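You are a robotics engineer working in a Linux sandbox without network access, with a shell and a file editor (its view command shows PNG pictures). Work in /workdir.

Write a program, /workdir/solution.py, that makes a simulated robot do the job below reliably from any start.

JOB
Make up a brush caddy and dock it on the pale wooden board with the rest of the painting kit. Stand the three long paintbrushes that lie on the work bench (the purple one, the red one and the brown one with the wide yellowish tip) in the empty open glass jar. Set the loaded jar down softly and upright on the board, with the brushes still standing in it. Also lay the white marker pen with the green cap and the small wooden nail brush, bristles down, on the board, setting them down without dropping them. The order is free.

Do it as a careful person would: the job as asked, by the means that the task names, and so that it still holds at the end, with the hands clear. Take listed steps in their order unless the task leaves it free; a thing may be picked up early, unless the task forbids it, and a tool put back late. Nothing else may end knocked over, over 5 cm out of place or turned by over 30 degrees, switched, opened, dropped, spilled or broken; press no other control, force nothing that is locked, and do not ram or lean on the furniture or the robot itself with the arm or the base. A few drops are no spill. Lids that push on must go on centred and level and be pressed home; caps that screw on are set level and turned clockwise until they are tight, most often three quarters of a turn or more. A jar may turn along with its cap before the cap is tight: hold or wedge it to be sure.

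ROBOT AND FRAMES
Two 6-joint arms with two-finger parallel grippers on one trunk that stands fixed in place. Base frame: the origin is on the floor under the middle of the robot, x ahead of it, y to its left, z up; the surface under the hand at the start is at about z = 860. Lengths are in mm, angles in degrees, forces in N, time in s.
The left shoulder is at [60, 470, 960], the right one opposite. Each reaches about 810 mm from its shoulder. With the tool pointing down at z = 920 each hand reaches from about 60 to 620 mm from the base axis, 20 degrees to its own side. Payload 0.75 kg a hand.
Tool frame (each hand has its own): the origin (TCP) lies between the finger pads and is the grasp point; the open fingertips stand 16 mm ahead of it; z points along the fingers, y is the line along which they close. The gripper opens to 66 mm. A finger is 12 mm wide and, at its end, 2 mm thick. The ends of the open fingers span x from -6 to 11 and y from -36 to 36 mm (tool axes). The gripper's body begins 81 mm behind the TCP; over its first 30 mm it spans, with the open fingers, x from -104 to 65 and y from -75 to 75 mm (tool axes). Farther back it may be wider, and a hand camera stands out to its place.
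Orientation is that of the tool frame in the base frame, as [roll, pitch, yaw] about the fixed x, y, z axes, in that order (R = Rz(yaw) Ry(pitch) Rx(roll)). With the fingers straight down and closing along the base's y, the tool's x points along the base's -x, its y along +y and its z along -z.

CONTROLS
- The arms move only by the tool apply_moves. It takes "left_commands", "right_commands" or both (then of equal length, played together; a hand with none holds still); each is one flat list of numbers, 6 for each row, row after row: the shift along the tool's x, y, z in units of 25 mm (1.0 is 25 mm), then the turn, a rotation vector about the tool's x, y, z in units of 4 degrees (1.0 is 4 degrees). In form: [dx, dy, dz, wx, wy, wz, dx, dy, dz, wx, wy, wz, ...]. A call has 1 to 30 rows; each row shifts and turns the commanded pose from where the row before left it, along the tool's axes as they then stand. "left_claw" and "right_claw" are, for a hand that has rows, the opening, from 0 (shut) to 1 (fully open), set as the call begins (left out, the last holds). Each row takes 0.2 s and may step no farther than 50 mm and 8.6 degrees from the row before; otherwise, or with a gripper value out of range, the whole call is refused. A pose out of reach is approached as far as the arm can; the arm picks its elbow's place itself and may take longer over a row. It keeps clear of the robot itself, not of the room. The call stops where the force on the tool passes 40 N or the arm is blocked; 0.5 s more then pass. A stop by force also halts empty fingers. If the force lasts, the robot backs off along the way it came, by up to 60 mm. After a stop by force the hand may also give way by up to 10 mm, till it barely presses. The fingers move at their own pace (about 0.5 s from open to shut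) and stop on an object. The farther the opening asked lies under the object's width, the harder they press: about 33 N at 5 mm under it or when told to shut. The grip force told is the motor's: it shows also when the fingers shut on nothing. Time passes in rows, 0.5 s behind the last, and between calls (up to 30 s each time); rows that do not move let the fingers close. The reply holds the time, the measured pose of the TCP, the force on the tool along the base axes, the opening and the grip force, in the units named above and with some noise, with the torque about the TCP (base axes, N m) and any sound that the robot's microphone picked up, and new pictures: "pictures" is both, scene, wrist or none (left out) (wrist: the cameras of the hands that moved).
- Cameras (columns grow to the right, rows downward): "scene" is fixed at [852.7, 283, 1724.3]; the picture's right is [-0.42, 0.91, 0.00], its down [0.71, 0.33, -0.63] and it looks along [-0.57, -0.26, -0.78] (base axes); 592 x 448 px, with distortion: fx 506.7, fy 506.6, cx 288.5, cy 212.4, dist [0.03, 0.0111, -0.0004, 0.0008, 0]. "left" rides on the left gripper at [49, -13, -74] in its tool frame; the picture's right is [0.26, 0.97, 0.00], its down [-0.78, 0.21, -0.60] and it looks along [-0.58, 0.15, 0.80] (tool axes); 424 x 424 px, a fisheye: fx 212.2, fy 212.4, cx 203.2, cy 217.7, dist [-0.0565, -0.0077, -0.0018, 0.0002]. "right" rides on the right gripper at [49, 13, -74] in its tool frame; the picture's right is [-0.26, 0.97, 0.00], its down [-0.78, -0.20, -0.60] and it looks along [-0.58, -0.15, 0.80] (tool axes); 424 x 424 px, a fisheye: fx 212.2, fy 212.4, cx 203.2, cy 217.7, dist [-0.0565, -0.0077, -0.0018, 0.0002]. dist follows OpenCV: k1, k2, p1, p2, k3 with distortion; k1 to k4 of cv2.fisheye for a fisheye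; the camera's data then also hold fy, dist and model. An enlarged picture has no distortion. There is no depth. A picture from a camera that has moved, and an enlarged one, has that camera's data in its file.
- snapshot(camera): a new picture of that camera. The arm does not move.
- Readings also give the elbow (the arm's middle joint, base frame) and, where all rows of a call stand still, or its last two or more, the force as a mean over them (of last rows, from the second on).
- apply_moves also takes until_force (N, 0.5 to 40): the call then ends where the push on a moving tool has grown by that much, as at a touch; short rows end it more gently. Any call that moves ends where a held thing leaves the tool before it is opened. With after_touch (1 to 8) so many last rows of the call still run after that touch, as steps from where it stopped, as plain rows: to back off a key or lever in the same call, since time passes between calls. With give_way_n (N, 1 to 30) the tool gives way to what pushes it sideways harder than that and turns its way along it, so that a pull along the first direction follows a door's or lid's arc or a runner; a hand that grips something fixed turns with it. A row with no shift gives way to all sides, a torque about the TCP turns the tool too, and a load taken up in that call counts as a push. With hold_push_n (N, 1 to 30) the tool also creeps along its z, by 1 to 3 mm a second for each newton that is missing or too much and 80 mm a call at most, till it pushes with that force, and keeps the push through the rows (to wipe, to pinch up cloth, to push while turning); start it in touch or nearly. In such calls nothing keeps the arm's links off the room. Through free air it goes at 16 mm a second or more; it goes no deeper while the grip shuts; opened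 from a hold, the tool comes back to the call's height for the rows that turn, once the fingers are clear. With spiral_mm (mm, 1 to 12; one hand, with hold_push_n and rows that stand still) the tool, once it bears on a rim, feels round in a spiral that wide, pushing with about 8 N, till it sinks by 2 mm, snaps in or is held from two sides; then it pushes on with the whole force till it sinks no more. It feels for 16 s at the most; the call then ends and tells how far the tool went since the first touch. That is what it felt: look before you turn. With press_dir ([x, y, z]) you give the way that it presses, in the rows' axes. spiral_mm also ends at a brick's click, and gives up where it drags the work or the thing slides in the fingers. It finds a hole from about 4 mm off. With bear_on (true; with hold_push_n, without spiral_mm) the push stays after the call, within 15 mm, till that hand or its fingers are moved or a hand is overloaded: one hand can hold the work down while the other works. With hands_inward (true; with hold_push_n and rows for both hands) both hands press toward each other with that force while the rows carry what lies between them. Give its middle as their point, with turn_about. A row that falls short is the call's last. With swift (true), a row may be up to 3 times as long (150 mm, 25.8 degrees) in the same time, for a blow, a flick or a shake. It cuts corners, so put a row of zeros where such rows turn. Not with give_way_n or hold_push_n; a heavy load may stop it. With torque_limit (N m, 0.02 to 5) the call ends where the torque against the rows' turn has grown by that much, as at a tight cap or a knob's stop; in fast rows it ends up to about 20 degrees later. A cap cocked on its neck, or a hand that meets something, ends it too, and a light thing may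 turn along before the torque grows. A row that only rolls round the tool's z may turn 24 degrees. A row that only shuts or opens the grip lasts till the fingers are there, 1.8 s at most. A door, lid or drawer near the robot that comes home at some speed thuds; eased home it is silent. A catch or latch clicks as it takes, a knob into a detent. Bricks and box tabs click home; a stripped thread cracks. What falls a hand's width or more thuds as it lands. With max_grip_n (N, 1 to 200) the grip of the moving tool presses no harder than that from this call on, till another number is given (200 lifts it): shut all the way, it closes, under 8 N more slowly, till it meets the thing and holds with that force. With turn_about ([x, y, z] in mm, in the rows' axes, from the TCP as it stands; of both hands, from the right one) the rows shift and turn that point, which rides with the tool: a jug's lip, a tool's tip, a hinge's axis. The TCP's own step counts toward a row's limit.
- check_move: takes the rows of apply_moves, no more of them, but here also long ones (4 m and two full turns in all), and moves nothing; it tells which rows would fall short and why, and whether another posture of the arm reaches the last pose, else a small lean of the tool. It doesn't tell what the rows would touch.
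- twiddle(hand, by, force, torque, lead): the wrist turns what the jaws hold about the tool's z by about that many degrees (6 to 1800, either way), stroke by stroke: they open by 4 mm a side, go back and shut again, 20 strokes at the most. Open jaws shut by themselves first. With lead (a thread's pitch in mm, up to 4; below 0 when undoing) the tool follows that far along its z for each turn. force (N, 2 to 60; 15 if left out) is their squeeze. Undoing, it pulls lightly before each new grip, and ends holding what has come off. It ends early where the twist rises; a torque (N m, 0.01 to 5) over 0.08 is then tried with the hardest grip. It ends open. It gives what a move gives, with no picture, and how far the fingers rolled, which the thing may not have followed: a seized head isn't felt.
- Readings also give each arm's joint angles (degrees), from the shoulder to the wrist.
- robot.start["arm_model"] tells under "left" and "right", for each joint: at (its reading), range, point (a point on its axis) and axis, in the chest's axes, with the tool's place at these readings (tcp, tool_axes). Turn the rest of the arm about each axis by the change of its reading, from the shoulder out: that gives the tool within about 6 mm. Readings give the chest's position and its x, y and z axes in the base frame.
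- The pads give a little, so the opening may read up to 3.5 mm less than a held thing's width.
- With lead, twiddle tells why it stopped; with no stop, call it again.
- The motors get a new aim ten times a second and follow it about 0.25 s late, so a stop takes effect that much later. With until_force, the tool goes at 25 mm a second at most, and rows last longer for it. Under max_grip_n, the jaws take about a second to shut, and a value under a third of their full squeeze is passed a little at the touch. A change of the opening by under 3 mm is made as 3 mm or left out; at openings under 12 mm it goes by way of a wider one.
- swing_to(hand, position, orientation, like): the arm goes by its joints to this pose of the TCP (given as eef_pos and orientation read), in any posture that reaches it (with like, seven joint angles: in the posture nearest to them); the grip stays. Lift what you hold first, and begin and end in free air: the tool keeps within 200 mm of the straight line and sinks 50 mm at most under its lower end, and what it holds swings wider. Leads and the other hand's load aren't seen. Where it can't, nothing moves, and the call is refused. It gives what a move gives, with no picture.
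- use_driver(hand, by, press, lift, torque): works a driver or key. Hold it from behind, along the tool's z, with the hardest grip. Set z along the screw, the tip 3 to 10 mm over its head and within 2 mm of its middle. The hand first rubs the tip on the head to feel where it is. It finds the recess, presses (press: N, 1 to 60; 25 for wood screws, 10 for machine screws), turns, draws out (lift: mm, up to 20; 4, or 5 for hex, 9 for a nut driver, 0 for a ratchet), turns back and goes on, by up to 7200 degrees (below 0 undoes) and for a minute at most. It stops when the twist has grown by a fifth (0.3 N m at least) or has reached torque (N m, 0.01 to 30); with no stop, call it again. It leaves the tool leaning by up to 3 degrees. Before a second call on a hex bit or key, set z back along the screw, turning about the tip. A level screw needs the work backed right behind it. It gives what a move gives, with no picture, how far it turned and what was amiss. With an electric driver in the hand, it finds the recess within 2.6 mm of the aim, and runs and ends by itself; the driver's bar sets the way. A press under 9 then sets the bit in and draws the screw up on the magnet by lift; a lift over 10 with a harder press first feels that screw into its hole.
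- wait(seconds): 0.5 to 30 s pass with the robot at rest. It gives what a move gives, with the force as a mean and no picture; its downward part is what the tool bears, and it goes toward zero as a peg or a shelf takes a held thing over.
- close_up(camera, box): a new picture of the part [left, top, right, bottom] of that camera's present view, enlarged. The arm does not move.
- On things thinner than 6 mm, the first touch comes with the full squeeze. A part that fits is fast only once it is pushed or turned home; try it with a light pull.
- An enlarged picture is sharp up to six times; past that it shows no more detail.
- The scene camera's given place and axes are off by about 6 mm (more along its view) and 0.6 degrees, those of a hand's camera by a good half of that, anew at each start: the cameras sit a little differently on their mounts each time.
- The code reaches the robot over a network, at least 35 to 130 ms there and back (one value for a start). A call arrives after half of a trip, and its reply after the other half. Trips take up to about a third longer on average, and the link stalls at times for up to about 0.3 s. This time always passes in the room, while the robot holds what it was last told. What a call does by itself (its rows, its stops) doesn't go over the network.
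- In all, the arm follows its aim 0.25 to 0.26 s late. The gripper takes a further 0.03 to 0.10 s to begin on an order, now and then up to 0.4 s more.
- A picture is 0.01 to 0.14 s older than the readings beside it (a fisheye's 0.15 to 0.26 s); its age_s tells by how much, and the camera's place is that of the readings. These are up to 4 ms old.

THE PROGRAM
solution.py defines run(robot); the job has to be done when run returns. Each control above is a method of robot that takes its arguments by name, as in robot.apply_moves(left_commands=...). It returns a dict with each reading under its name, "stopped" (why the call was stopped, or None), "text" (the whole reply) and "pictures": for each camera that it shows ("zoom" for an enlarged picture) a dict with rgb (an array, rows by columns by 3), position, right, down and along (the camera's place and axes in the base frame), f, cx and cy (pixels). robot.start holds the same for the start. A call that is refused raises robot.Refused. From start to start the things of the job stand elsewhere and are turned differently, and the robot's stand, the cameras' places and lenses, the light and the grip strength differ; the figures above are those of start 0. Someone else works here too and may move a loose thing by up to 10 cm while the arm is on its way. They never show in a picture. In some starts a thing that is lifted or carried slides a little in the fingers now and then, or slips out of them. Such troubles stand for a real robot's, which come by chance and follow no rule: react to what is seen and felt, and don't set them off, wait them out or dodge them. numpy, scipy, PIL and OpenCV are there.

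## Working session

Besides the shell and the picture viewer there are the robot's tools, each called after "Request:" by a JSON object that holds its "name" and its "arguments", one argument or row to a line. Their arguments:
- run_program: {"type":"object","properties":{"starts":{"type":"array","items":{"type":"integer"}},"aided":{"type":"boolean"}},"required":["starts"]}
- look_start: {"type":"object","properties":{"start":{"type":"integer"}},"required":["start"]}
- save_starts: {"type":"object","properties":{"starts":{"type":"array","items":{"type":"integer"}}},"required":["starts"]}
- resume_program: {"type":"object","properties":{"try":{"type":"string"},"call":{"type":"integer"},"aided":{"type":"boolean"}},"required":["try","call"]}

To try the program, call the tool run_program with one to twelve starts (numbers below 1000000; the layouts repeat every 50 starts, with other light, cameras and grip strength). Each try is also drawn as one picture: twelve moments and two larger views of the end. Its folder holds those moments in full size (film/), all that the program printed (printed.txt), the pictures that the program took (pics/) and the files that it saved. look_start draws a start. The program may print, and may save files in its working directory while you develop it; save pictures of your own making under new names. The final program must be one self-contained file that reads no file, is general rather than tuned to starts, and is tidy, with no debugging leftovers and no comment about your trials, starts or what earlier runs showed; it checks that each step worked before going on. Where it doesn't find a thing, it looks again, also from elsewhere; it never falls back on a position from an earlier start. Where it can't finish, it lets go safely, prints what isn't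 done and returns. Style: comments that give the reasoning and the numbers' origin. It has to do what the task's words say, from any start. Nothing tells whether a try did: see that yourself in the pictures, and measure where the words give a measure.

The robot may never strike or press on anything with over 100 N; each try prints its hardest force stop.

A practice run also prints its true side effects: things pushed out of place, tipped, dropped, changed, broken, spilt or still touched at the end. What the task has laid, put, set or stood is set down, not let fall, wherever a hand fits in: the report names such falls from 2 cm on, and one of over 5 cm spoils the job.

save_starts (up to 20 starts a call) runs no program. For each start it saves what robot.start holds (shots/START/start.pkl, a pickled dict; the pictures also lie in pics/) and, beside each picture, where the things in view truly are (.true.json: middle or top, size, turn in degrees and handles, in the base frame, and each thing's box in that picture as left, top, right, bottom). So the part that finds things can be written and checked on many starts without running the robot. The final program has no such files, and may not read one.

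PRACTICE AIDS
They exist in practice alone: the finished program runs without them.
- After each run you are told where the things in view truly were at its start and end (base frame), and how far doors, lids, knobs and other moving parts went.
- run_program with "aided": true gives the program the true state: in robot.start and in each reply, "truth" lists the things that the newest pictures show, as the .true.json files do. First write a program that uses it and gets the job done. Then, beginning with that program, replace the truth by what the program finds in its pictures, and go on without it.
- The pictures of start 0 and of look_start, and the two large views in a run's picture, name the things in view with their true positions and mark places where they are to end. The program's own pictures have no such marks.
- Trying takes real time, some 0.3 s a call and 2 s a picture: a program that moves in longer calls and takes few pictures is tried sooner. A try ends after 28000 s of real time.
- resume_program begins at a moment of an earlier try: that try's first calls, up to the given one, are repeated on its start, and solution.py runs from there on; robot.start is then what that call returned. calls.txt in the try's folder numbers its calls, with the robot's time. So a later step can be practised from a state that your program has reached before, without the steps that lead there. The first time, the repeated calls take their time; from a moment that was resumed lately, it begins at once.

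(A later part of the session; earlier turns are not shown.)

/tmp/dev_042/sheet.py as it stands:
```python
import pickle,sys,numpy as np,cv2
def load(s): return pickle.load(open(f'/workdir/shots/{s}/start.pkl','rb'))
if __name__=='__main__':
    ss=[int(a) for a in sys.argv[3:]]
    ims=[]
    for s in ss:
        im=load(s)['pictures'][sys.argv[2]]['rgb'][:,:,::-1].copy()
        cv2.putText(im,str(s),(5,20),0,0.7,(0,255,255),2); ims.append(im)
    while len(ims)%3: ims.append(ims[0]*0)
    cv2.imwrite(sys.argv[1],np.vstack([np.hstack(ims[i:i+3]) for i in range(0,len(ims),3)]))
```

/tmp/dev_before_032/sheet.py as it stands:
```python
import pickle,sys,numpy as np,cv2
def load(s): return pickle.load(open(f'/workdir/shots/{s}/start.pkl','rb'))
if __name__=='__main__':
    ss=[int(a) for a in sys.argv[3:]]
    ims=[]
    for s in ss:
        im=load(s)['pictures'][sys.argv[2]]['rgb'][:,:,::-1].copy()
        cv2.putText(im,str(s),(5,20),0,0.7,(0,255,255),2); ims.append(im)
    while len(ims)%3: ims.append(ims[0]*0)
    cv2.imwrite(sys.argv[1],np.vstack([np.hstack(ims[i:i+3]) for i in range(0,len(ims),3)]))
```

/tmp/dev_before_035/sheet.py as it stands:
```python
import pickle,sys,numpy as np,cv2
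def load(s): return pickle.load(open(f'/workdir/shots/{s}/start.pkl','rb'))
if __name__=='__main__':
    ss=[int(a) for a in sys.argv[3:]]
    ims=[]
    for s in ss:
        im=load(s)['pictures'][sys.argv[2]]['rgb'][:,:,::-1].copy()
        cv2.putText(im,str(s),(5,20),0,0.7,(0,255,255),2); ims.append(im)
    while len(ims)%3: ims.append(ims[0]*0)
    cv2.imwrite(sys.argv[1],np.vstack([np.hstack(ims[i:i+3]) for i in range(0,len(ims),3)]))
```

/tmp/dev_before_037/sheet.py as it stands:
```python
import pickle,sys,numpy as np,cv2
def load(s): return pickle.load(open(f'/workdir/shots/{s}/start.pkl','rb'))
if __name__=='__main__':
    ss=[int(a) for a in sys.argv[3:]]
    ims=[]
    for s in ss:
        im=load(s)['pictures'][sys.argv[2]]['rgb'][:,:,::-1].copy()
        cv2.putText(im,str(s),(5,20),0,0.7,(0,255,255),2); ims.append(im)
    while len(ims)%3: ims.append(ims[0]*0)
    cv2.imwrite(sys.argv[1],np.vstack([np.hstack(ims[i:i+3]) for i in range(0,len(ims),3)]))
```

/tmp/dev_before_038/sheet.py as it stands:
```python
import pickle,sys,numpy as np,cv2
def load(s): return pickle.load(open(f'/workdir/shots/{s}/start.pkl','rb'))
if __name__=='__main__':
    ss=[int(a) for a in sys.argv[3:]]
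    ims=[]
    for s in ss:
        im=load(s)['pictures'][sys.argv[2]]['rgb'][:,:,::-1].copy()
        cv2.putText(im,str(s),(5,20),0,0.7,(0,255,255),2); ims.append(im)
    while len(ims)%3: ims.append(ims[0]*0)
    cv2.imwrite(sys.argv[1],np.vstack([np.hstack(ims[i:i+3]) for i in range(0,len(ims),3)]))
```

```bash
cd /workdir && awk '$2>300' runs/057_start3013/calls.txt | awk '{printf "%s:%s:%s  ", $1,$2,substr($4,1,5)}'; echo; ls runs/057_start3013/pics | grep png | tr '\n' ' '; sed -n 640,900p solution.py
```

```text
168:300.3:apply  169:301.1:apply  170:301.2:close  171:303.1:apply  172:305.2:apply  173:306.9:apply  174:308.5:apply  175:309.7:apply  176:316.6:apply  177:317.5:apply  178:317.6:snaps  179:327.6:apply  180:329.1:apply  181:330.3:apply  182:331.1:apply  183:332.8:apply  184:334.2:apply  185:336.9:apply  186:337.9:apply  187:339.4:apply  188:339.5:snaps  189:340.4:apply  190:341.8:apply  191:342.9:apply  192:344.1:apply  193:346.6:apply  194:349.0:apply  195:349.9:apply  196:351.5:apply  197:352.7:apply  198:353.8:apply  199:356.2:apply  200:358.6:apply  201:360.3:apply  202:362.3:apply  203:363.6:apply  204:367.3:apply  205:367.4:snaps  206:367.6:close  207:376.4:apply  208:378.0:apply  209:379.0:apply  210:380.2:apply  211:382.7:apply  212:385.1:apply  213:386.7:apply  214:389.2:apply  215:390.2:apply  216:391.9:apply  217:393.3:apply  218:394.4:apply  219:395.4:apply  220:397.3:apply  221:398.6:apply  222:399.4:apply  223:401.0:apply  224:401.1:snaps  225:401.3:close  226:402.4:apply  227:403.4:apply  228:405.9:apply  229:408.3:apply  230:408.4:close  231:410.1:apply  232:412.1:apply  233:416.4:apply  234:416.5:snaps  235:416.7:close  236:424.6:apply  237:426.1:apply  238:427.1:apply  239:428.3:apply  240:429.8:apply  241:431.6:apply  242:433.1:apply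  243:433.9:apply  244:436.7:apply  245:437.6:apply  246:439.2:apply  247:439.4:snaps  248:440.2:apply  249:441.7:apply  250:442.8:apply  251:443.9:apply  252:446.3:apply  253:448.8:apply  254:449.6:apply  255:451.1:apply  256:452.4:apply  257:453.6:apply  258:456.0:apply  259:458.4:apply  260:460.1:apply  261:462.1:apply  262:463.4:apply  263:467.0:apply  264:467.2:snaps  265:467.4:close  266:477.5:apply  267:479.0:apply  268:480.2:apply  269:482.6:apply  270:485.0:apply  271:486.7:apply  272:489.1:apply  273:490.2:apply  274:491.8:apply  275:493.4:apply  276:494.5:apply  277:495.5:apply  278:498.4:apply  279:499.3:apply  280:505.5:apply  281:506.4:apply  282:507.8:apply  283:507.9:snaps  284:508.1:close  285:509.2:apply  286:510.5:apply  287:512.9:apply  288:515.3:apply  289:515.5:close  290:517.1:apply  291:519.2:apply  292:523.4:apply  293:523.5:snaps  294:523.7:close  295:532.5:apply  296:533.9:apply  297:535.0:apply  298:536.2:apply  299:537.4:apply  300:538.5:apply  301:540.1:apply  302:541.6:apply  303:542.6:apply  304:545.3:apply  305:546.3:apply  306:547.8:apply  307:547.9:snaps  308:548.8:apply  309:550.1:apply  310:551.1:apply  311:552.2:apply  312:554.6:apply  313:557.0:apply  314:557.9:apply  315:559.4:apply  316:560.4:apply  317:561.4:apply  318:563.9:apply  319:566.3:apply  320:568.0:apply  321:570.2:apply  322:571.4:apply  323:575.2:apply  324:575.4:snaps  325:575.5:close  326:581.3:apply  327:585.4:apply  328:587.9:apply  329:588.9:apply  330:590.0:apply  331:590.1:close  332:593.8:apply  333:594.8:apply  334:596.6:apply  335:598.1:apply  336:599.2:apply  337:600.0:apply  338:601.6:apply  339:602.9:apply  340:603.9:apply  341:606.1:apply  342:608.9:apply  343:610.3:apply  344:611.2:apply  345:611.3:snaps  346:611.5:close  347:612.6:apply  348:613.8:apply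  349:616.3:apply  350:618.7:apply  351:618.9:close  352:620.5:apply  353:622.4:apply  354:623.6:apply  355:627.9:apply  356:628.1:snaps  357:628.3:close  
000_left.png 000_right.png 000_scene.png 003_zoom.png 006_zoom.png 008_zoom.png 011_zoom.png 013_scene.png 014_zoom.png 015_zoom.png 016_zoom.png 017_zoom.png 018_zoom.png 020_zoom.png 021_zoom.png 022_zoom.png 024_left.png 026_left.png 027_left.png 041_scene.png 042_zoom.png 049_zoom.png 054_scene.png 055_zoom.png 056_zoom.png 057_left.png 059_left.png 067_scene.png 076_zoom.png 083_zoom.png 085_zoom.png 093_scene.png 096_right.png 097_right.png 107_scene.png 108_right.png 115_right.png 130_scene.png 131_zoom.png 132_zoom.png 133_right.png 134_right.png 144_scene.png 152_zoom.png 157_zoom.png 160_zoom.png 167_scene.png 168_zoom.png 171_left.png 172_left.png 185_scene.png 193_zoom.png 197_zoom.png 200_zoom.png 209_scene.png 210_right.png 211_right.png 220_scene.png 221_right.png 227_right.png 238_scene.png 239_zoom.png 240_left.png 241_left.png 242_left.png 258_scene.png 259_zoom.png 264_zoom.png 268_scene.png 269_zoom.png 270_right.png 271_right.png 272_right.png 282_scene.png 283_right.png 289_right.png 300_scene.png 301_zoom.png 302_left.png 303_left.png 320_scene.png 321_zoom.png 326_zoom.png 330_scene.png 331_zoom.png 332_right.png 333_right.png 334_right.png 344_scene.png 345_right.png 351_right.png 361_scene.png 362_zoom.png 365_left.png 366_left.png 367_left.png 368_zoom.png 369_left.png 370_left.png 371_left.png 383_scene.png 384_zoom.png 389_zoom.png 394_scene.png 395_zoom.png         fits = [refine(view, streak, reach=45, swing=3, mm=1.5) for streak in rough]
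    else:
        yaws = {"jar": [0], "marker": np.arange(0, 360, 6)}.get(name, np.arange(0, 180, 8))
        rough = scan(view, name, WORK_MIDDLE, WORK_HALF, yaws, 2.5, count=5)
        fits = [refine(view, thing, swing=0 if name == "jar" else 6, mm=1.5) for thing in rough]
    return sorted(fits, key=lambda fit: -fit.score)[:4]


def clutter(view):
    """Points that may lie inside something tall: columns that hide the bench all the way from its level up.

    Nearer than x = 300 the bench may end. The pigment jars, the tallest things, are 115 mm high."""
    feet = view.grid(np.array([550.0, 0.0, BENCH_Z]), (250, 650), 10)
    solid, points = True, []
    for height in range(0, 121, 10):
        colours, seen = view.sample(feet + UP * height, 4)
        solid = solid & seen & ((colours.min(-1) < 0.75) | (np.ptp(colours, axis=-1) > 0.15))
        if height in (40, 60, 80, 100, 120):
            points.append(feet[solid] + UP * height)
    return np.vstack(points)


# ---------------------------------------------------------------------- arms

class Trouble(Exception):
    """A step did not work; whoever catches this looks again and retries."""


# Friction holds each joint this many degrees short of its command, on the side it
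# comes from (half the gap between the two ways of reaching one pose).
JOINT_LAG = np.array([0.18, 1.0, 0.55, 0.2, 0.3, 0.2])
FULL_GAP = 66.0
# The elbow's friction reads as 26 N at the tool at this angle of the elbow, and as 40 N at half of it.
STRETCHED = 60


class Arm:
    """One arm, moved to poses in the base frame with its joints' lag made up for."""

    def __init__(self, robot, side):
        self.robot, self.side = robot, side
        self.lag = np.zeros(6)          # command minus reading, joint by joint
        self.held = None                # the grasp, while a thing is in the fingers
        self.read(robot.start)
        self.mount = fit_mount(View(robot.start["pictures"][side]), self.p, self.R, SIGN[side])

    def read(self, reply):
        self.reply = reply
        self.p = np.array(reply[self.side + "_eef_pos"], float)
        self.R = Rotation.from_euler("xyz", reply[self.side + "_orientation"], degrees=True).as_matrix()
        self.gap = reply[self.side + "_finger_gap"]
        self.q = joints_for(self.side, self.p, self.R)

    def send(self, rows, gap=None, look=None, **options):
        if gap is not None:
            options[self.side + "_claw"] = float(np.clip(gap / FULL_GAP, 0, 1))
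        if look:
            options["pictures"] = look
        options[self.side + "_commands"] = [float(v) for row in rows for v in row]
        self.read(self.robot.apply_moves(**options))

    def route(self, start, p, R, step):
        """Joint angles along a straight line of the TCP; None if part of it is out of reach.

        A wide turn follows the wrist's own joints, which keeps them off their limits."""
        p0, R0 = pose_at(self.side, start)
        end = joints_for(self.side, p, R)
        if end is None:
            return None
        swing = Rotation.from_matrix(R0.T @ R).as_rotvec()
        wide = np.linalg.norm(swing) > 0.4 or abs(end[3] + end[5] - start[3] - start[5]) > 90
        if wide:
            axes = [pose_at(self.side, start + (end - start) * t)[1] for t in np.linspace(0, 1, 9)]
            arc = 8 * max(Rotation.from_matrix(a.T @ b).magnitude() for a, b in zip(axes, axes[1:]))
        else:
            arc = np.linalg.norm(swing)
        # 6.5 of the 8.6 degrees that a row may turn: the rest is for the lag's share.
        count = int(max(1, np.ceil(np.linalg.norm(p - p0) / step), np.ceil(np.degrees(arc) / 6.5)))
        path = []
        for t in np.arange(1, count + 1) / count:
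            Rt = (pose_at(self.side, start + (end - start) * t)[1] if wide
                  else R0 @ Rotation.from_rotvec(swing * t).as_matrix())
            q = joints_for(self.side, p0 + (p - p0) * t, Rt)
            if q is None or np.any(q < JOINT_LOW) or np.any(q > JOINT_HIGH):
                return None
            path.append(q)
        return path

    def follow(self, path, gap=None, look=None, **options):
        """Run through joint angles, each commanded beyond its aim by the joint's lag."""
        start, before, lag = self.q, self.q, self.lag
        p0, R0 = pose_at(self.side, self.q + lag)
        rows = []
        for q in path:
            # A joint that is to move by 0.1 degree or more needs its whole lag ahead of it.
            weight = np.minimum(np.abs(q - before) / 0.1, 1)
            lag = lag * (1 - weight) + JOINT_LAG * np.sign(q - before) * weight
            p1, R1 = pose_at(self.side, q + lag)
            swing = np.degrees(Rotation.from_matrix(R0.T @ R1).as_rotvec())
            parts = int(np.ceil(max(np.linalg.norm(p1 - p0) / 49, np.linalg.norm(swing) / 8.5, 1e-3)))
            for _ in range(parts):
                rows.append(np.concatenate([R0.T @ (p1 - p0) / parts / 25, swing / parts / 4]))
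                R0 = R0 @ Rotation.from_rotvec(np.radians(swing) / parts).as_matrix()
            p0, before = p1, q
        if look:
            rows.append(np.zeros(6))    # a hand camera's picture is up to 0.26 s old
        for first in range(0, len(rows), 30):
            self.send(rows[first:first + 30], gap, look if first + 30 >= len(rows) else None, **options)
            if self.reply["stopped"]:
                self.lag = np.zeros(6)  # a stop takes the command back to where the tool got
                return False
        # A joint that has just travelled sits at the edge of its friction band.
        travelled = np.abs(self.q - start) > 1.5
        self.lag = np.where(travelled, lag, np.clip(path[-1] + lag - self.q, -JOINT_LAG, JOINT_LAG))
        return True

    def path_to(self, p, R, step):
        path = self.route(self.q, np.asarray(p, float), R, step)
        if path is None:
            raise Trouble("the %s hand cannot get to %s" % (self.side, np.round(p)))
        return path

    def go(self, p, R=None, step=35, within=None, **options):
        """Move straight to a pose; with `within`, correct till the reading is that near (mm).

        A stop by force means contact, unless the arm is so stretched that friction may have caused it."""
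        R = self.R if R is None else R
        for _ in range(4):
            if self.follow(self.path_to(p, R, step), **options):
                if within is None or np.linalg.norm(self.p - p) < within:
                    break
            elif self.q[2] > STRETCHED or self.held and not self.holds():
                break
        if self.reply["stopped"]:
            raise Trouble("the %s hand was stopped: %s" % (self.side, self.reply["stopped"]))

    def touch_down(self, lowest):
        """Sink till the tool bears on something; False if it finds nothing above the height `lowest`.

        Friction would trip a stop on force, but a held push discounts it. At 3 N the tool
        creeps by about 7 mm a second, so a call that gains under 2 mm has met the ground."""
        while self.p[2] > lowest:
            height = self.p[2]
            self.send([np.zeros(6)] * 9, hold_push_n=3, press_dir=[float(v) for v in -UP @ self.R])
            if self.reply["stopped"] or self.p[2] > height - 2:
                return True
        return False

    def grip(self, gap, rows=4, **options):
        self.send([np.zeros(6)] * rows, gap, **options)

    def holds(self):
        """Whether the thing that was gripped still keeps the fingers apart."""
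        return self.held is not None and self.gap > 0.5 * THINGS[self.held.name]["width"]

    def bodies(self):
        """The hand and its load in the tool frame."""
        return hand_bodies(self.gap) + ([self.held.load()] if self.held else [])

    def silhouette(self):
        """Bodies in the base frame that cover the whole arm, with 10 mm for its errors."""
        cube = block((-1, 1), (-1, 1), (-1, 1))
        hand = [self.p + (body[:, None] + 10 * cube).reshape(-1, 3) @ self.R.T for body in self.bodies()]
        joints = [SHOULDER[self.side], np.array(self.reply[self.side + "_elbow"]), self.p - WRIST_TO_TCP * self.R[:, 2]]
        return hand + [np.vstack([a + 45 * cube, b + 45 * cube]) for a, b in zip(joints, joints[1:])]

    def view(self):
        """What the hand camera showed at the end of the last move."""
        picture = self.reply["pictures"][self.side]
        fingers = [self.p + body @ self.R.T for body in finger_bodies(self.gap)]
        return View(dict(picture, position=picture["position"] + self.R @ self.mount), fingers)


# --------------------------------------------------------------------- scene

class Scene:
    """What is known of the bench, kept up to date with the fixed camera."""

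    def __init__(self, robot, arms):
        self.robot, self.arms = robot, arms
        self.aim = np.eye(3)            # turns the camera's given axes into its true ones
        self.seen = {}                  # name: its last sighting
        self.standing = {}              # brush in the jar: the way that it leans
        self.misses = []                # sightings at which a hand then found nothing
        self.overview = View(robot.start["pictures"]["scene"])
        self.untouched = None           # the bench as the first survey showed it
        self.clutter = np.empty((0, 3))

    def view(self, picture):
        return View(dict(picture, **{axis: self.aim @ picture[axis] for axis in ("right", "down", "along")}))

    def snapshot(self):
        return self.unblocked(self.view(self.robot.snapshot(camera="scene")["pictures"]["scene"]))

    def close_up(self, p, radius):
        """An enlarged picture of all that lies within `radius` of a point."""
        size = np.array(self.overview.clear.shape[::-1])
        half = radius * self.overview.camera["f"] / np.linalg.norm(p - self.overview.position) * size / size[1]
        middle = np.clip(self.overview.project(p), half, size - half)
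        box = [int(v) for v in (*(middle - half), *(middle + half))]
        return self.view(self.robot.close_up(camera="scene", box=box)["pictures"]["zoom"])

    def jar_close_up(self, jar):
        return self.close_up(jar.p + UP * JAR_HEIGHT, 105)

    def unblocked(self, view):
        return view.without([body for arm in self.arms.values() for body in arm.silhouette()])

    def apart_from(self, view, name):
        """The view less the known things that could hide `name` or pass for it."""
        hiding = []
        if name != "nail brush":        # that one stands taller than all that lies about it
            hiding += [thing.body(3) for thing in self.seen.values() if thing.name not in (name, "board", "jar")]
        if name != "jar" and "jar" in self.seen:
            hiding += [*jar_bodies(self.seen["jar"].p), *self.fans()]
        # A shaded side of the board is a brown streak, and its corner has half the outline of a nail brush.
        if name in (*BRUSHES, "nail brush") and "board" in self.seen:
            corners = self.seen["board"].place([(90, 65), (-90, 65), (-90, -65), (90, -65)])
            post = block((-3, 3), (-3, 3), (0, BOARD_HEIGHT))
            hiding += [np.vstack([a + post, b + post]) for a, b in zip(corners, np.roll(corners, 1, axis=0))]
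        return view.without(hiding)

    def fans(self):
        """Where each standing brush may be. Its tip is at the wall and it rests on the far rim,
        which leans it by 20 to 31 degrees; the next ones may push it round along the rim."""
        rim = self.seen["jar"].p + UP * JAR_HEIGHT
        return [np.array([rim + heading(azimuth + swing) * (17 + s * np.sin(lean)) + UP * s * np.cos(lean)
                          for swing in range(-45, 46, 15) for lean in np.radians([20, 31]) for s in range(0, 116, 15)])
                for azimuth in self.standing.values()]

    def obstacles(self, *apart):
        """Points on all known things but those named."""
        things = [thing.surface() for thing in self.seen.values() if thing.name not in apart]
        fans = self.fans() if "jar" in self.seen and "standing" not in apart else []
        return np.vstack([np.empty((0, 3)), *things, *fans])

    def on_board(self, name, overhang=np.inf):
        """Whether a thing rests on the board, with no more than `overhang` over its edge."""
        thing, board = self.seen.get(name), self.seen.get("board")
        return bool(thing and board and thing.p[2] > BENCH_Z and board.inset(thing.ring(0)) > -overhang)

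    def change(self, view, before, thing):
        """The share of a thing's outline that is in sight and looks different from an earlier view."""
        ring = thing.ring(THINGS[thing.name]["level"], 0.95)[:, None]
        return np.mean(change_map(self.apart_from(view, thing.name), before, ring) > 0.7)

    def unsure(self, view, thing):
        """Whether a thing has not been seen since the hand left it, or its place looks different now."""
        return not thing.score or self.change(view, self.overview, thing) > 0.08

    def hidden(self, view, thing):
        """Whether so much of a thing is out of sight that it can't be expected to be recognised."""
        ring = thing.ring(THINGS[thing.name]["level"])[:, None]
        return self.apart_from(view, thing.name).sample(ring)[1].mean() < 0.75

    def has_fallen(self, view, brush):
        """Whether a streak is a brush that has left the jar: it is new, and it doesn't start in the jar's mouth."""
        if "jar" in self.seen:
            mouth = self.seen["jar"].p + UP * JAR_HEIGHT
            line = view.cast(brush.place([(x, 0, 5) for x in range(-160, 161, 5)]), mouth)
            if np.linalg.norm(line - mouth, axis=1).min() < MOUTH_RADIUS:
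```

```bash
cd /workdir && sed -n 1215,1330p solution.py; cat /tmp/sheet.py
```

```text
        name = arm.held and arm.held.name
        solid = Solid(arm.bodies())
        obstacles = self.scene.obstacles(name)
        wanted = 16 if name == "jar" else 28        # the lower the jar is carried, the less a slip can harm it
        if joints_for(arm.side, p, R) is None:
            raise Trouble("the %s hand cannot reach %s" % (arm.side, np.round(p)))
        starts, ends = [arm.p, *self.sidesteps(arm, arm.p, arm.R)], [p, *self.sidesteps(arm, p, R)]
        options = []
        for start, end, rise, pull in product(starts, ends, (0, 20, 40, 70, 110, 160, 220), (0, 80)):
            level = min(arm.p[2], p[2]) + rise
            tops = [(self.raised(arm.side, at, axes, level, pull), axes) for at, axes in ((start, arm.R), (end, R))]
            stops = [(start, arm.R), *tops, (end, R), (p, R)]
            path = [arm.q]
            for at, axes in stops:
                leg = arm.route(path[-1], at, axes, 15)
                if leg is None:
                    break
                path += leg
            else:
                cost = len(path) / 10 + pull / 40
                for at, axes in (pose_at(arm.side, q) for q in path):
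                    lowest = at[2] + (solid.corners @ axes[2]).min() - BENCH_Z
                    cost += (crowding(min(solid.clearance(obstacles, at, axes), lowest), wanted)
                             + crowding(solid.clearance(self.scene.clutter, at, axes), wanted) / 4)
                options.append((cost, stops))
        if not options:
            raise Trouble("the %s hand has no way to %s" % (arm.side, np.round(p)))
        return cheapest(options)[1]

    def sidesteps(self, arm, p, R):
        """Points farther from the jar for a load that is near it: under leaning brushes it can't rise or sink."""
        jar = self.scene.seen.get("jar")
        if not (arm.held and jar and self.scene.standing) or np.linalg.norm((p - jar.p)[:2]) > 200:
            return []
        aside = p + 70 * unit(at_height(p - jar.p, 0))
        return [aside] * (reachable(arm.side, aside, R) is not None)

    @staticmethod
    def raised(side, p, R, level, pull):
        """A point over p at the level, drawn toward the shoulder by `pull` and as far as reach demands."""
        inward = unit(at_height(SHOULDER[side] - p, 0))
        for extra in range(0, 200, 10):
            point = at_height(p, max(p[2], level)) + inward * (pull + extra)
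            q = reachable(side, point, R)
            if q is not None and q[2] > min(45, joints_for(side, p, R)[2] - 2):
                return point
        return at_height(p, max(p[2], level))


# ----------------------------------------------------------------------- job

DOWN = tool_axes(180, 0)
TRIES, SEARCHES = 6, 4      # for each thing
ROUNDS = 6 * TRIES + 1
FAINT_TIP, CLEAR_TIP = 0.6, 0.9     # scores of a brush's tip: a part of the shaft alone can give the first
TOO_TIGHT = 80  # a plan of this cost has the hand about a centimetre inside something


class Job:
    def __init__(self, robot):
        self.arms = {side: Arm(robot, side) for side in SHOULDER}
        self.scene = Scene(robot, self.arms)
        self.failed = []                # grasps with which something went wrong
        self.planner = Planner(self.scene, self.failed)
        self.placed = set()             # set down on the board by the hand, and not touched since
        self.tries = Counter()          # how often each thing has been reached for
        self.searches = Counter()       # and searched for
        self.origin = None              # where the held thing was seen before it was picked up
        self.offset = np.zeros(3)       # how far from there the arm found it

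    def travel(self, arm, p, R, step=35, **options):
        """Go to a pose by a clear route; the options apply to the last leg."""
        for at, axes in self.planner.route(arm, p, R)[:-1]:
            if np.linalg.norm(at - p) > 5 and (np.linalg.norm(at - arm.p) > 5 or axes is R):
                arm.go(at, axes, step, within=8 if arm.held else None)
        arm.go(p, R, step, **options)

    def park(self):
        """Both hands back and to the sides, where they hide nothing from the fixed camera."""
        for side, arm in self.arms.items():
            p = np.array([170.0, 560.0 * SIGN[side], 1070.0])
            if np.linalg.norm(arm.p - p) > 25:
                self.travel(arm, p, DOWN, step=45)

    def calibrate(self):
        """Aim the fixed camera by the fingers; as given, it is off by up to 50 mm at the bench."""
        scene, swings = self.scene, []
        for side, arm in self.arms.items():
            p, R = np.array([450.0, 140.0 * SIGN[side], 1030.0]), tool_axes(180 - 20 * SIGN[side], -45)
            self.park()
            before = scene.close_up(p, 105)
            self.travel(arm, p, R, step=45, gap=FULL_GAP)
            shift, score = fit_fingers(scene.close_up(p, 105), before, arm.p, arm.R, arm.gap, 50)
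            if score > 0.5:
                ray = arm.p - before.position
                swings.append(np.cross(unit(ray + shift), unit(ray)))
        if swings:
            scene.aim = Rotation.from_rotvec(np.mean(swings, axis=0)).as_matrix()

    def search(self, name):
        """Look for a thing from above with the hand cameras."""
        x = 320.0 if self.searches[name] % 2 else 390.0
        for y, side in product((380.0, 140.0), SHOULDER):
            arm = self.arms[side]
            self.travel(arm, np.array([x, y * SIGN[side], 1090.0]), DOWN, gap=FULL_GAP, look="wrist")
            roughs = candidates(self.scene.apart_from(arm.view(), name), name)[:2]
            self.park()
            if self.scene.confirm(roughs):
                return
            # A clear sighting from above will do, but brushes can be aimed only at a jar that the fixed camera sees.
            if roughs[0].score > THINGS[name]["near"] + 0.25 and name != "jar":
                self.scene.seen[name] = roughs[0]
                return

    def lift(self, arm, grasp, height):
        """Shut the fingers on a thing and raise it."""
import cv2,sys,numpy as np
d=sys.argv[1]; cols=int(sys.argv[2]); ims=[]
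for n in sys.argv[3:]:
    im=cv2.imread(f'{d}/pics/{n}.png'); im=cv2.resize(im,(int(im.shape[1]*424/im.shape[0]),424),interpolation=cv2.INTER_AREA)
    cv2.putText(im,n,(3,15),0,0.55,(0,255,255),1); ims.append(im)
w=max(i.shape[1] for i in ims); ims=[np.pad(i,((0,0),(0,w-i.shape[1]),(0,0))) for i in ims]
while len(ims)%cols: ims.append(ims[0]*0)
cv2.imwrite('/workdir/view/a.png',np.vstack([np.hstack(ims[i:i+cols]) for i in range(0,len(ims),cols)]))
```

```bash
cd /workdir && python - <<'E'
import cv2,numpy as np
d='runs/057_start3013/pics/'
ims=[]
for n in ['054_scene','130_scene','209_scene','238_scene','268_scene','300_scene','330_scene','361_scene','394_scene']:
    im=cv2.imread(d+n+'.png')[150:330,160:380]
    im=cv2.resize(im,None,fx=2,fy=2,interpolation=cv2.INTER_CUBIC)
    cv2.putText(im,n,(3,15),0,0.55,(0,255,255),1); ims.append(im)
cv2.imwrite('view/a.png',np.vstack([np.hstack(ims[i:i+3]) for i in range(0,9,3)]))
E
grep -n "def layout" solution.py; sed -n '/^LAYOUT/,/^class/p' solution.py | head -60; sed -n '/    def layout/,/    def route/p' solution.py
```

```text
1182:    def layout(self):
LAYOUT = {"marker": (0, -44, 0), "nail brush": (-40, 18, 140), "jar": (47, 22, 0)}
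# Missing toward the edge does less harm than landing on something, by about so many mm.
EDGE_SLACK = {"marker": 2, "nail brush": 6, "jar": 4}
# A brush's way into the jar: its tip's height, how far that is toward the hand, and the lean.
# It ends almost as it will rest, with the tip at the near wall, so that it has no way to fall.
WAY_IN = [(JAR_HEIGHT + 14, 3, HANGING_LEAN), (JAR_HEIGHT - 30, 5, 12), (11, 19, 16)]
HOVER = 60      # from here the hand camera sees a whole brush


class Planner:
    def layout(self):
        """The spots that agree with what is on the board, and of those the ones that are easiest to reach."""
        seen, options = self.scene.seen, []
        laid = [name for name in LAYOUT if self.scene.on_board(name)]
        for mirror in product((1, -1), repeat=2):
            spots = self.spots(mirror)
            cost = sum(np.linalg.norm(seen[name].p - spots[name].p) for name in laid)
            if len(laid) < 2:   # the board may overhang the near edge of the bench, so the heavy jar goes far from that
                cost += -spots["jar"].p[0] / 15 + sum(min(self.best_grasp(name, spots[name])[0], 50)
                                                      for name in LAYOUT if name in seen and name not in laid)
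            options.append((cost, spots))
        return cheapest(options)[1]

    def roomiest(self, name, spots):
        """(room, spot): a thing's spot, shifted to where the others leave it the most room."""
        scene, spot = self.scene, spots[name]
        others = [scene.seen[other] if scene.on_board(other) else spots[other] for other in LAYOUT if other != name]
        points = np.vstack([other.ring(5) for other in others])
        solid, ring, options = Solid([spot.body()]), spot.ring(0), []
        for shift in View.grid(np.zeros(3), (24, 24), 2).reshape(-1, 3):
            inset = scene.seen["board"].inset(ring + shift)
            room = min(solid.clearance(points, shift), inset + EDGE_SLACK[name] * (inset > 1))
            options.append((np.linalg.norm(shift) / 20 - room, (room, Sighting(name, spot.p + shift, spot.yaw))))
        return cheapest(options)[1]

    def in_the_way(self, laid, spots):
        """If too little room is left for a thing that is still to come, the laid one that is farthest off its spot."""
        if laid and any(self.roomiest(name, spots)[0] < 8 for name in LAYOUT if not self.scene.on_board(name)):
            return max(laid, key=lambda name: np.linalg.norm(self.scene.seen[name].p - spots[name].p))
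        return None

    def route(self, arm, p, R):
```

View /workdir/view/a.png

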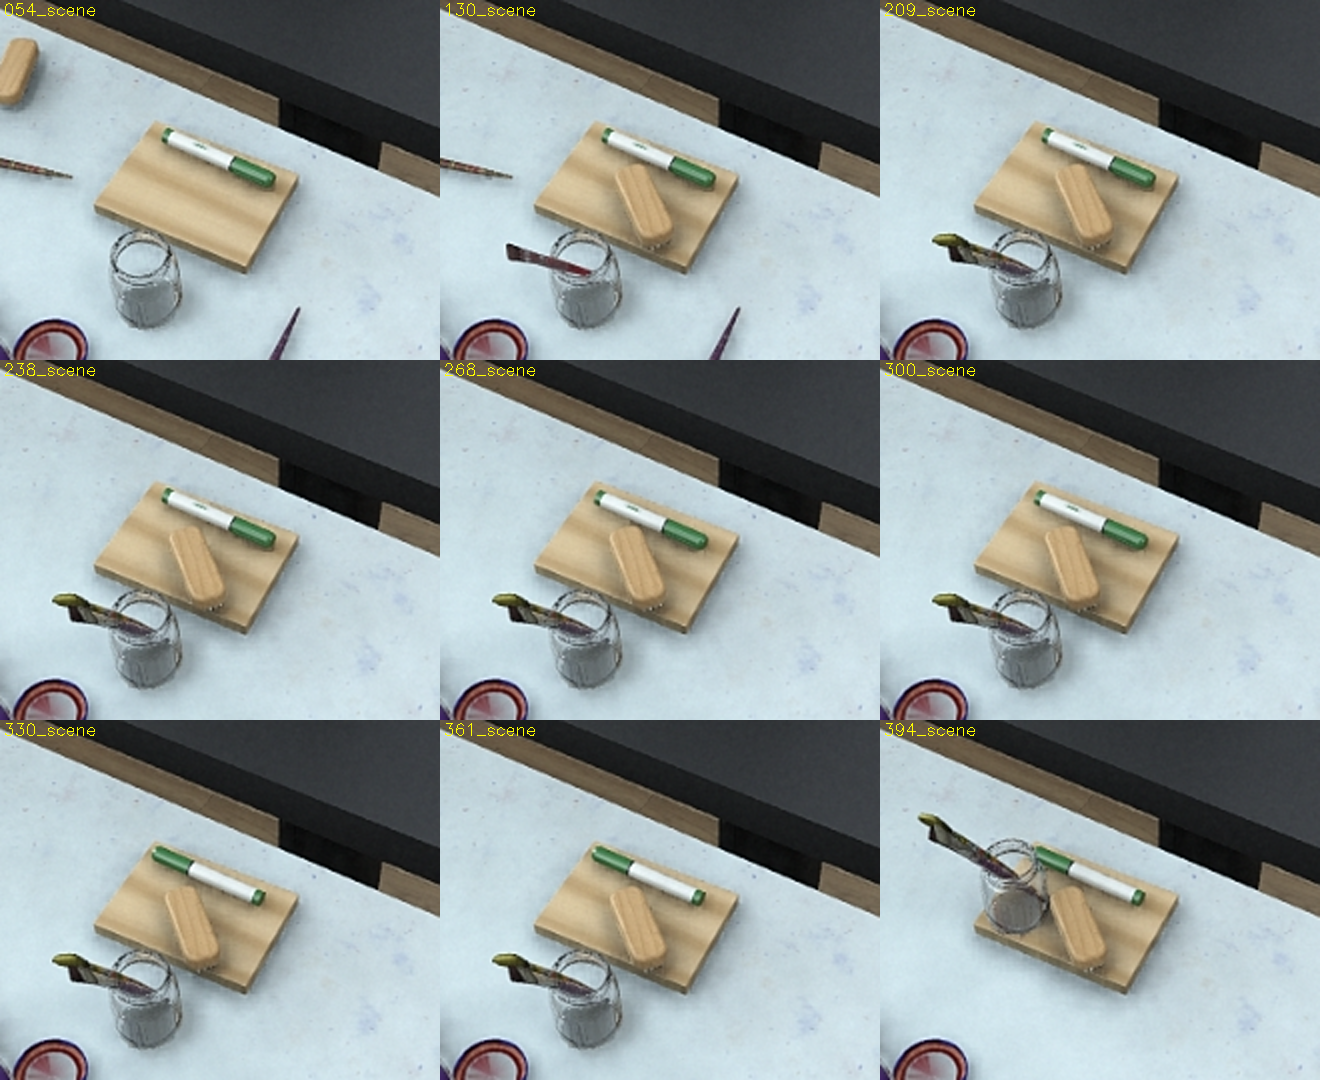

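```bash
cd /workdir && python /tmp/sheet.py runs/057_start3013 4 108_right 115_right 221_right 227_right 283_right 289_right 345_right 351_right; sed -n '/^class Planner/,/    def layout/p' solution.py; sed -n '/^class Grasp/,/^def cheapest/p' solution.py | head -90; ls dev
```

```text
class Planner:
    """Chooses hands, grasps, places and routes, by their cost in reach and in room."""

    def __init__(self, scene, failed):
        self.scene, self.failed = scene, failed

    def cost(self, side, poses, hand, obstacles):
        total = 0.0
        for p, R in poses:
            q = reachable(side, p, R)
            if q is None:
                return np.inf
            # A stretched elbow, a straight wrist or a joint near its end leaves no room for corrections.
            total += (crowding(q[2], STRETCHED) * 1.5 + max(30 - q[4], 0) / 6
                      + np.maximum(12 - np.minimum(q - JOINT_LOW, JOINT_HIGH - q), 0).sum() / 6)
            # One view overrates the clutter's height, so it counts for less than known things.
            total += (crowding(hand.clearance(obstacles, p, R), 22)
                      + crowding(hand.clearance(self.scene.clutter, p, R), 22) / 4)
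        return total

    def grasps(self, name):
        """(cost, grasp) for each way to pick a thing up that is within reach."""
        thing, hand = self.scene.seen[name], Solid(hand_bodies(THINGS[name]["gap"]))
        obstacles = self.scene.obstacles(name, "board" if thing.p[2] > BENCH_Z else None)
        if name == "jar":       # from the robot's side, the hand halfway down so as to stay under the brushes
            azimuths, tilts, best, rolls = range(110, 251, 10), (-35, -45, -55), -45, [0]
        elif name in BRUSHES:   # leant toward the handle, the hand will slope down toward the jar
            azimuths, tilts, best, rolls = [180], range(-20, 26, 5), 15, [0, 10, -10, 20, -20]
        else:
            azimuths, tilts, best = [0, 180], range(-40, 31, 10), 0
            rolls = [0, 15, -15] if name == "marker" else [0]

        def rated(side, azimuth, tilt, roll):
            grasp = Grasp(side, name, azimuth, tilt, roll)
            above = self.before_jar(grasp, thing) if name == "jar" else grasp.at(thing, HOVER)
            cost = self.cost(side, [grasp.at(thing), above], hand, obstacles) + abs(tilt - best) / 10 + abs(roll) / 5
            if name == "jar":
                cost += self.blinding(hand, above)
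            return cost + 3 * sum(map(grasp.resembles, self.failed)), grasp

        for side, azimuth, tilt in product(SHOULDER, azimuths, tilts):
            # The last joint can't turn all the way round; where it would have to, the hand comes askew.
            for skew in [0] if name == "jar" else (0, 16, -16):
                cost, grasp = cheapest(rated(side, azimuth + skew, tilt, roll) for roll in rolls)
                if cost < np.inf:
                    yield cost + abs(skew) / 4, grasp
                    break

    def blinding(self, hand, pose):
        """The cost of a hand that hides the jar's mouth from the fixed camera."""
        mouth = self.scene.seen["jar"].p + UP * JAR_HEIGHT
        sight = mouth + np.outer(np.arange(40, 400, 15), unit(self.scene.overview.position - mouth))
        return min(crowding(hand.clearance(sight, *pose), 30) / 4, 8)

    @staticmethod
    def before_jar(grasp, jar):
        """The pose in front of the jar from which the fingers slide level round its neck."""
        p, R = grasp.at(jar)
        return p + 55 * heading(jar.yaw + grasp.azimuth), R

    def setting(self, grasp, spot):
        """(cost, (grasp, spot)) of the best way to set a thing down at a spot, turned as it may be."""
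        name = grasp.name
        hand = Solid(hand_bodies(THINGS[name]["width"] + 10))
        obstacles = self.scene.obstacles(name, "board", "standing" if name == "jar" else None)
        options = []
        for swing, roll in product((0, 20, -20, 40, -40) if name == "jar" else (0, 180),
                                   (0, 15, -15, 30, -30) if name == "marker" else [0]):
            hold, turned = grasp.rolled(roll), Sighting(name, spot.p, (0 if name == "jar" else spot.yaw) + swing)
            cost = self.cost(grasp.side, [hold.at(turned), hold.at(turned, 40)], hand, obstacles)
            options.append((cost + abs(roll) / 5 + abs(wrap(swing, 180)) / 40, (hold, turned)))
        return cheapest(options)

    def standing(self, grasp):
        """(cost, azimuth) of the best side from which to stand a brush in the jar."""
        jar, hand = self.scene.seen["jar"], Solid(hand_bodies(24))
        obstacles = self.scene.obstacles(grasp.name, "standing")
        options = []
        for azimuth in range(-70, 71, 10):
            poses = [grasp.upright(jar.p + UP * height, azimuth, lean)
                     for height, lean in ((JAR_HEIGHT + 30, HANGING_LEAN), (11, 16))]
            # Near straight ahead, both hands lean their brushes the same way, clear of the hand that comes next.
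            cost = self.cost(grasp.side, poses, hand, obstacles) + abs(azimuth) / 25
            options.append((cost + (self.blinding(hand, poses[0]) if cost < np.inf else 0), azimuth))
        return cheapest(options)

    def gauging_spot(self, grasp, azimuth):
        """A bare spot near the jar on which the held brush can be stood on end, or None."""
        jar, hand = self.scene.seen["jar"], Solid(hand_bodies(10) + [grasp.rolled(0).load()])
        obstacles, options = self.scene.obstacles(grasp.name), []
        for spot in self.scene.bare_spots(jar.p):
            # Near the jar the arm errs alike; 130 mm off, the jar can't have been pushed there meanwhile.
            distance = np.linalg.norm(spot - jar.p)
            if distance > 130:
                poses = [grasp.upright(spot + UP * height, azimuth, HANGING_LEAN) for height in (-20, 40)]
                options.append((self.cost(grasp.side, poses, hand, obstacles) + distance / 40, spot))
        cost, spot = cheapest(options)
        return spot if cost < 25 else None

    def best_grasp(self, name, spot=None):
        """(cost, grasp) for picking a thing up and bringing it to its place."""
        best = np.inf, None
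        for cost, grasp in sorted(self.grasps(name), key=lambda option: option[0]):
            if cost < best[0]:
                onward = self.standing(grasp) if name in BRUSHES else self.setting(grasp, spot)
                best = cheapest([best, (cost + onward[0], grasp)])
        return best

    def cost_after_docking(self, name, spots):
        """What moving a thing would cost if the jar stood on the board already."""
        later = copy.copy(self.scene)
        later.seen = dict(later.seen, jar=Sighting("jar", spots["jar"].p))
        return Planner(later, self.failed).best_grasp(name, spots.get(name))[0]

    def spots(self, mirror):
        """The layout on the board as it lies now, mirrored along its length and its width by two signs."""
        board = self.scene.seen["board"]
        return {name: Sighting(name, board.place(np.multiply((x, y), mirror))[0] + UP * BOARD_HEIGHT,
                               board.yaw + yaw * mirror[0] * mirror[1]) for name, (x, y, yaw) in LAYOUT.items()}

    def layout(self):
class Grasp:
    """A way to hold a thing: the tool's axes and place in the thing's own frame.

    The tool's x points along `azimuth` there; it is leant by `tilt` and rolled about the thing's length."""

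    def __init__(self, side, name, azimuth, tilt, roll=0):
        self.side, self.name, self.azimuth, self.tilt, self.roll = side, name, azimuth, tilt, roll
        self.axes = turn([1, 0, 0], roll) @ tool_axes(azimuth, tilt)
        self.place = THINGS[name]["grip"] - self.axes[:, 2] * THINGS[name]["ahead"]

    def rolled(self, roll):
        """The hold once the fingers have shut, which turns a long thing square to them; a round one may be rolled."""
        azimuth = self.azimuth if self.name == "jar" else 180 * round(self.azimuth / 180)
        return Grasp(self.side, self.name, azimuth, self.tilt, roll)

    def resembles(self, other):
        return ((self.side, self.name) == (other.side, other.name)
                and max(abs(wrap(self.azimuth - other.azimuth)), abs(self.tilt - other.tilt)) <= 10)

    def load(self):
        return (Sighting(self.name, np.zeros(3)).body() - self.place) @ self.axes

    def at(self, thing, above=0):
        """The tool's pose with the thing at a sighting, or that much above it."""
        return thing.place(self.place)[0] + UP * above, turn(UP, thing.yaw) @ self.axes

    def upright(self, tip, azimuth, lean):
        """The tool's pose with a brush on end, its bristles up and leaning away from the hand."""
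        R, square = turn(UP, azimuth) @ turn([0, 1, 0], lean - 90), self.rolled(0)
        own_tip = THINGS[self.name]["outline"].min(0)[0], 0, THINGS[self.name]["level"]
        return tip + R @ (square.place - own_tip), R @ square.axes


def cheapest(options):
build.sh
common.py
dbg.py
dbg2.py
ed.py
extra.py
inject.py
logsheet.py
overlay.py
p0_head.py
p1_geom.py
p2_vision.py
p3_arm.py
p4_scene.py
p5_plan.py
p6_job.py
probe_arm.py
probe_head.py
probe_phys.py
probe_push.py
sheet.py
shotsheet.py
truepose.py
```

View /workdir/view/a.png

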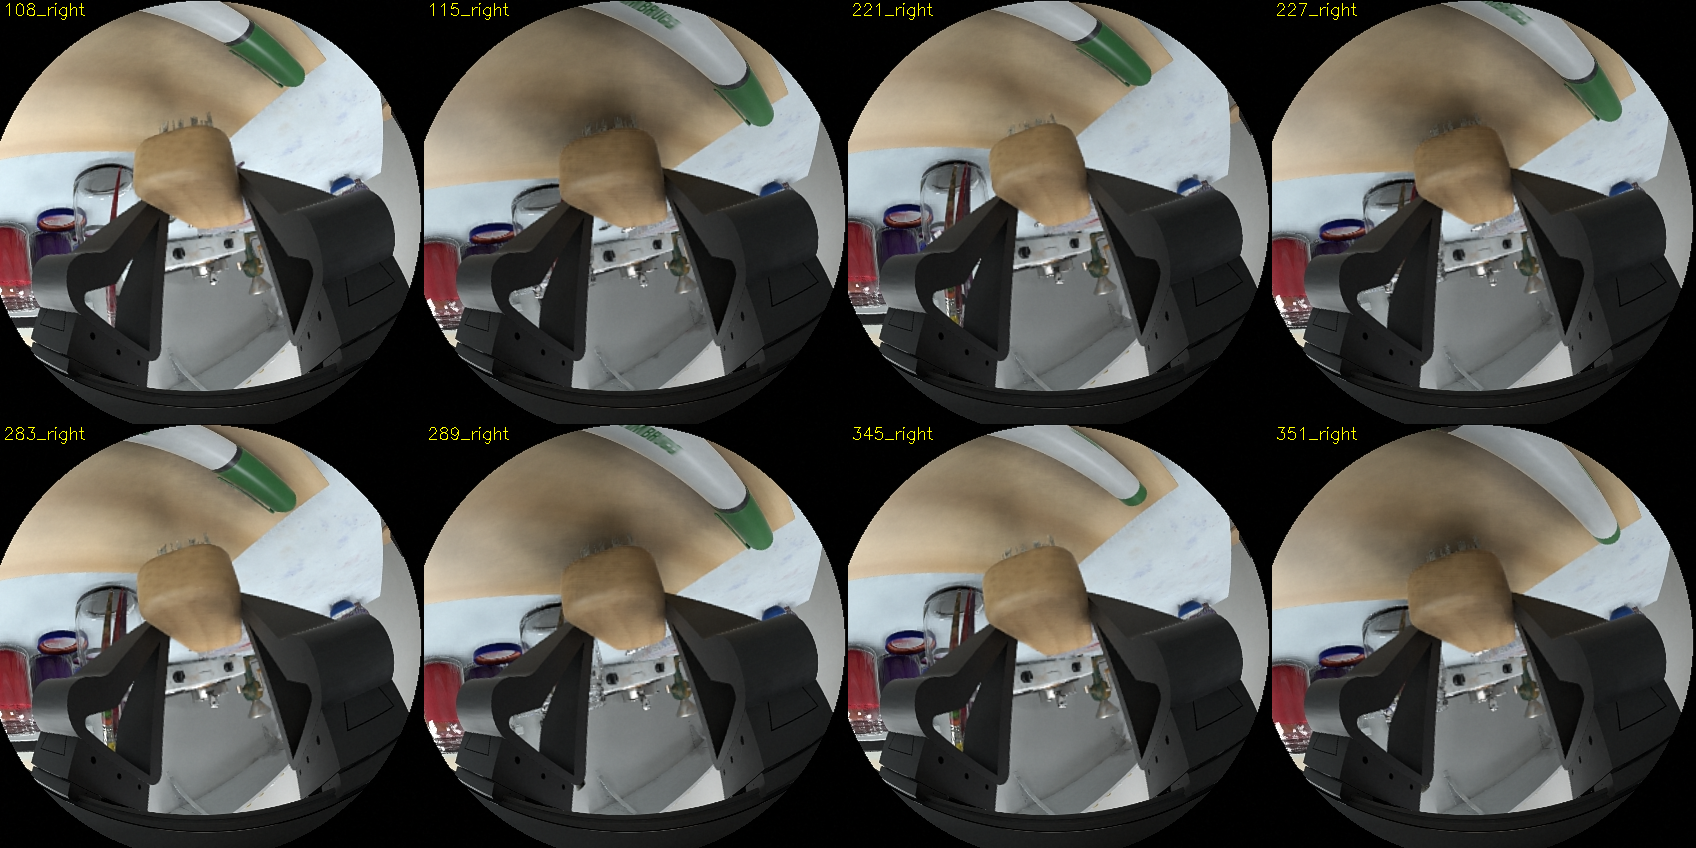

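```bash
cd /workdir && cat dev/common.py | head -60; cat dev/extra.py | head -80; cat runs/057_start3013/pics/115_right.json | head -c 900; cat dev/ed.py; cat dev/build.sh
```

```text
import pickle,json,time,sys,glob
exec(''.join(open(f).read() for f in sorted(glob.glob('/workdir/dev/p[0-6]_*.py'))))
np.set_printoptions(precision=2,suppress=True,linewidth=200)
TN={'purple brush':'purple flat brush','red brush':'red flat brush','brown brush':'wide bristle brush','marker':'marker pen','nail brush':'nail brush','board':'birch painting panel','jar':'open empty jar'}
def load(s): return pickle.load(open(f'/workdir/shots/{s}/start.pkl','rb'))
def true(s,cam='scene'): return {t['name']:t for t in json.load(open(f'/workdir/shots/{s}/pics/000_{cam}.true.json'))['things']}
def rundir(n):
    a,_,b=str(n).partition('.'); return glob.glob('/workdir/runs/%03d_start%s'%(int(a),b or '*'))[0]
def log(n):
    L=pickle.load(open(rundir(n)+'/log.pkl','rb'))
    for _,r in L:
        for p in (r.get('pictures') or {}).values():
            if p['rgb'].ndim<3: p['rgb']=cv2.imdecode(p['rgb'],1)[:,:,::-1].copy()
    return L

# data gathering: the hand camera at set-down
_le=Job.load_error
def _le2(s,spot,height):
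    arm=[a for a in s.arms.values() if a.held][0]
    if spot.name!='jar':
        r=s.scene.robot.snapshot(camera=arm.side)
        r['dev']=dict(side=arm.side,p=arm.p,R=arm.R,gap=arm.gap,mount=arm.mount,load=arm.held.load(),place=arm.held.place,axes=arm.held.axes,name=spot.name,spot=(spot.p,spot.yaw),height=height,
                      seen={k:(v.p,v.yaw) for k,v in s.scene.seen.items()})
    e=_le(s,spot,height)
    if spot.name!='jar': r['dev']['true']=dict(TRUE); r['dev']['e']=e
    return e*(spot.name!='nail brush')
Job.load_error=_le2
{"position": [380.0, 0.6, 929.7], "right": [-0.6714, 0.7209, 0.1721], "down": [0.2765, 0.0282, 0.9606], "along": [0.6876, 0.6924, -0.2183], "f": 212.2, "cx": 203.2, "cy": 217.7, "fy": 212.4, "dist": [-0.0565, -0.0077, -0.0018, 0.0002], "model": "fisheye", "age_s": 0.206}def sub(f,a,b,n=1):
    f='/workdir/dev/'+f; s=open(f).read(); assert s.count(a)>=1,(f,a); open(f,'w').write(s.replace(a,b) if n==0 else s.replace(a,b,n))
def between(f,a,b,new):
    f='/workdir/dev/'+f; s=open(f).read(); i=s.index(a); j=s.index(b,i) if b else len(s); open(f,'w').write(s[:i]+new+s[j:])
cd /workdir
cat dev/p[0-6]_*.py > solution.py
[ "$1" = dev ] && cat dev/dbg2.py >> solution.py
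python3 -c "import solution"
```

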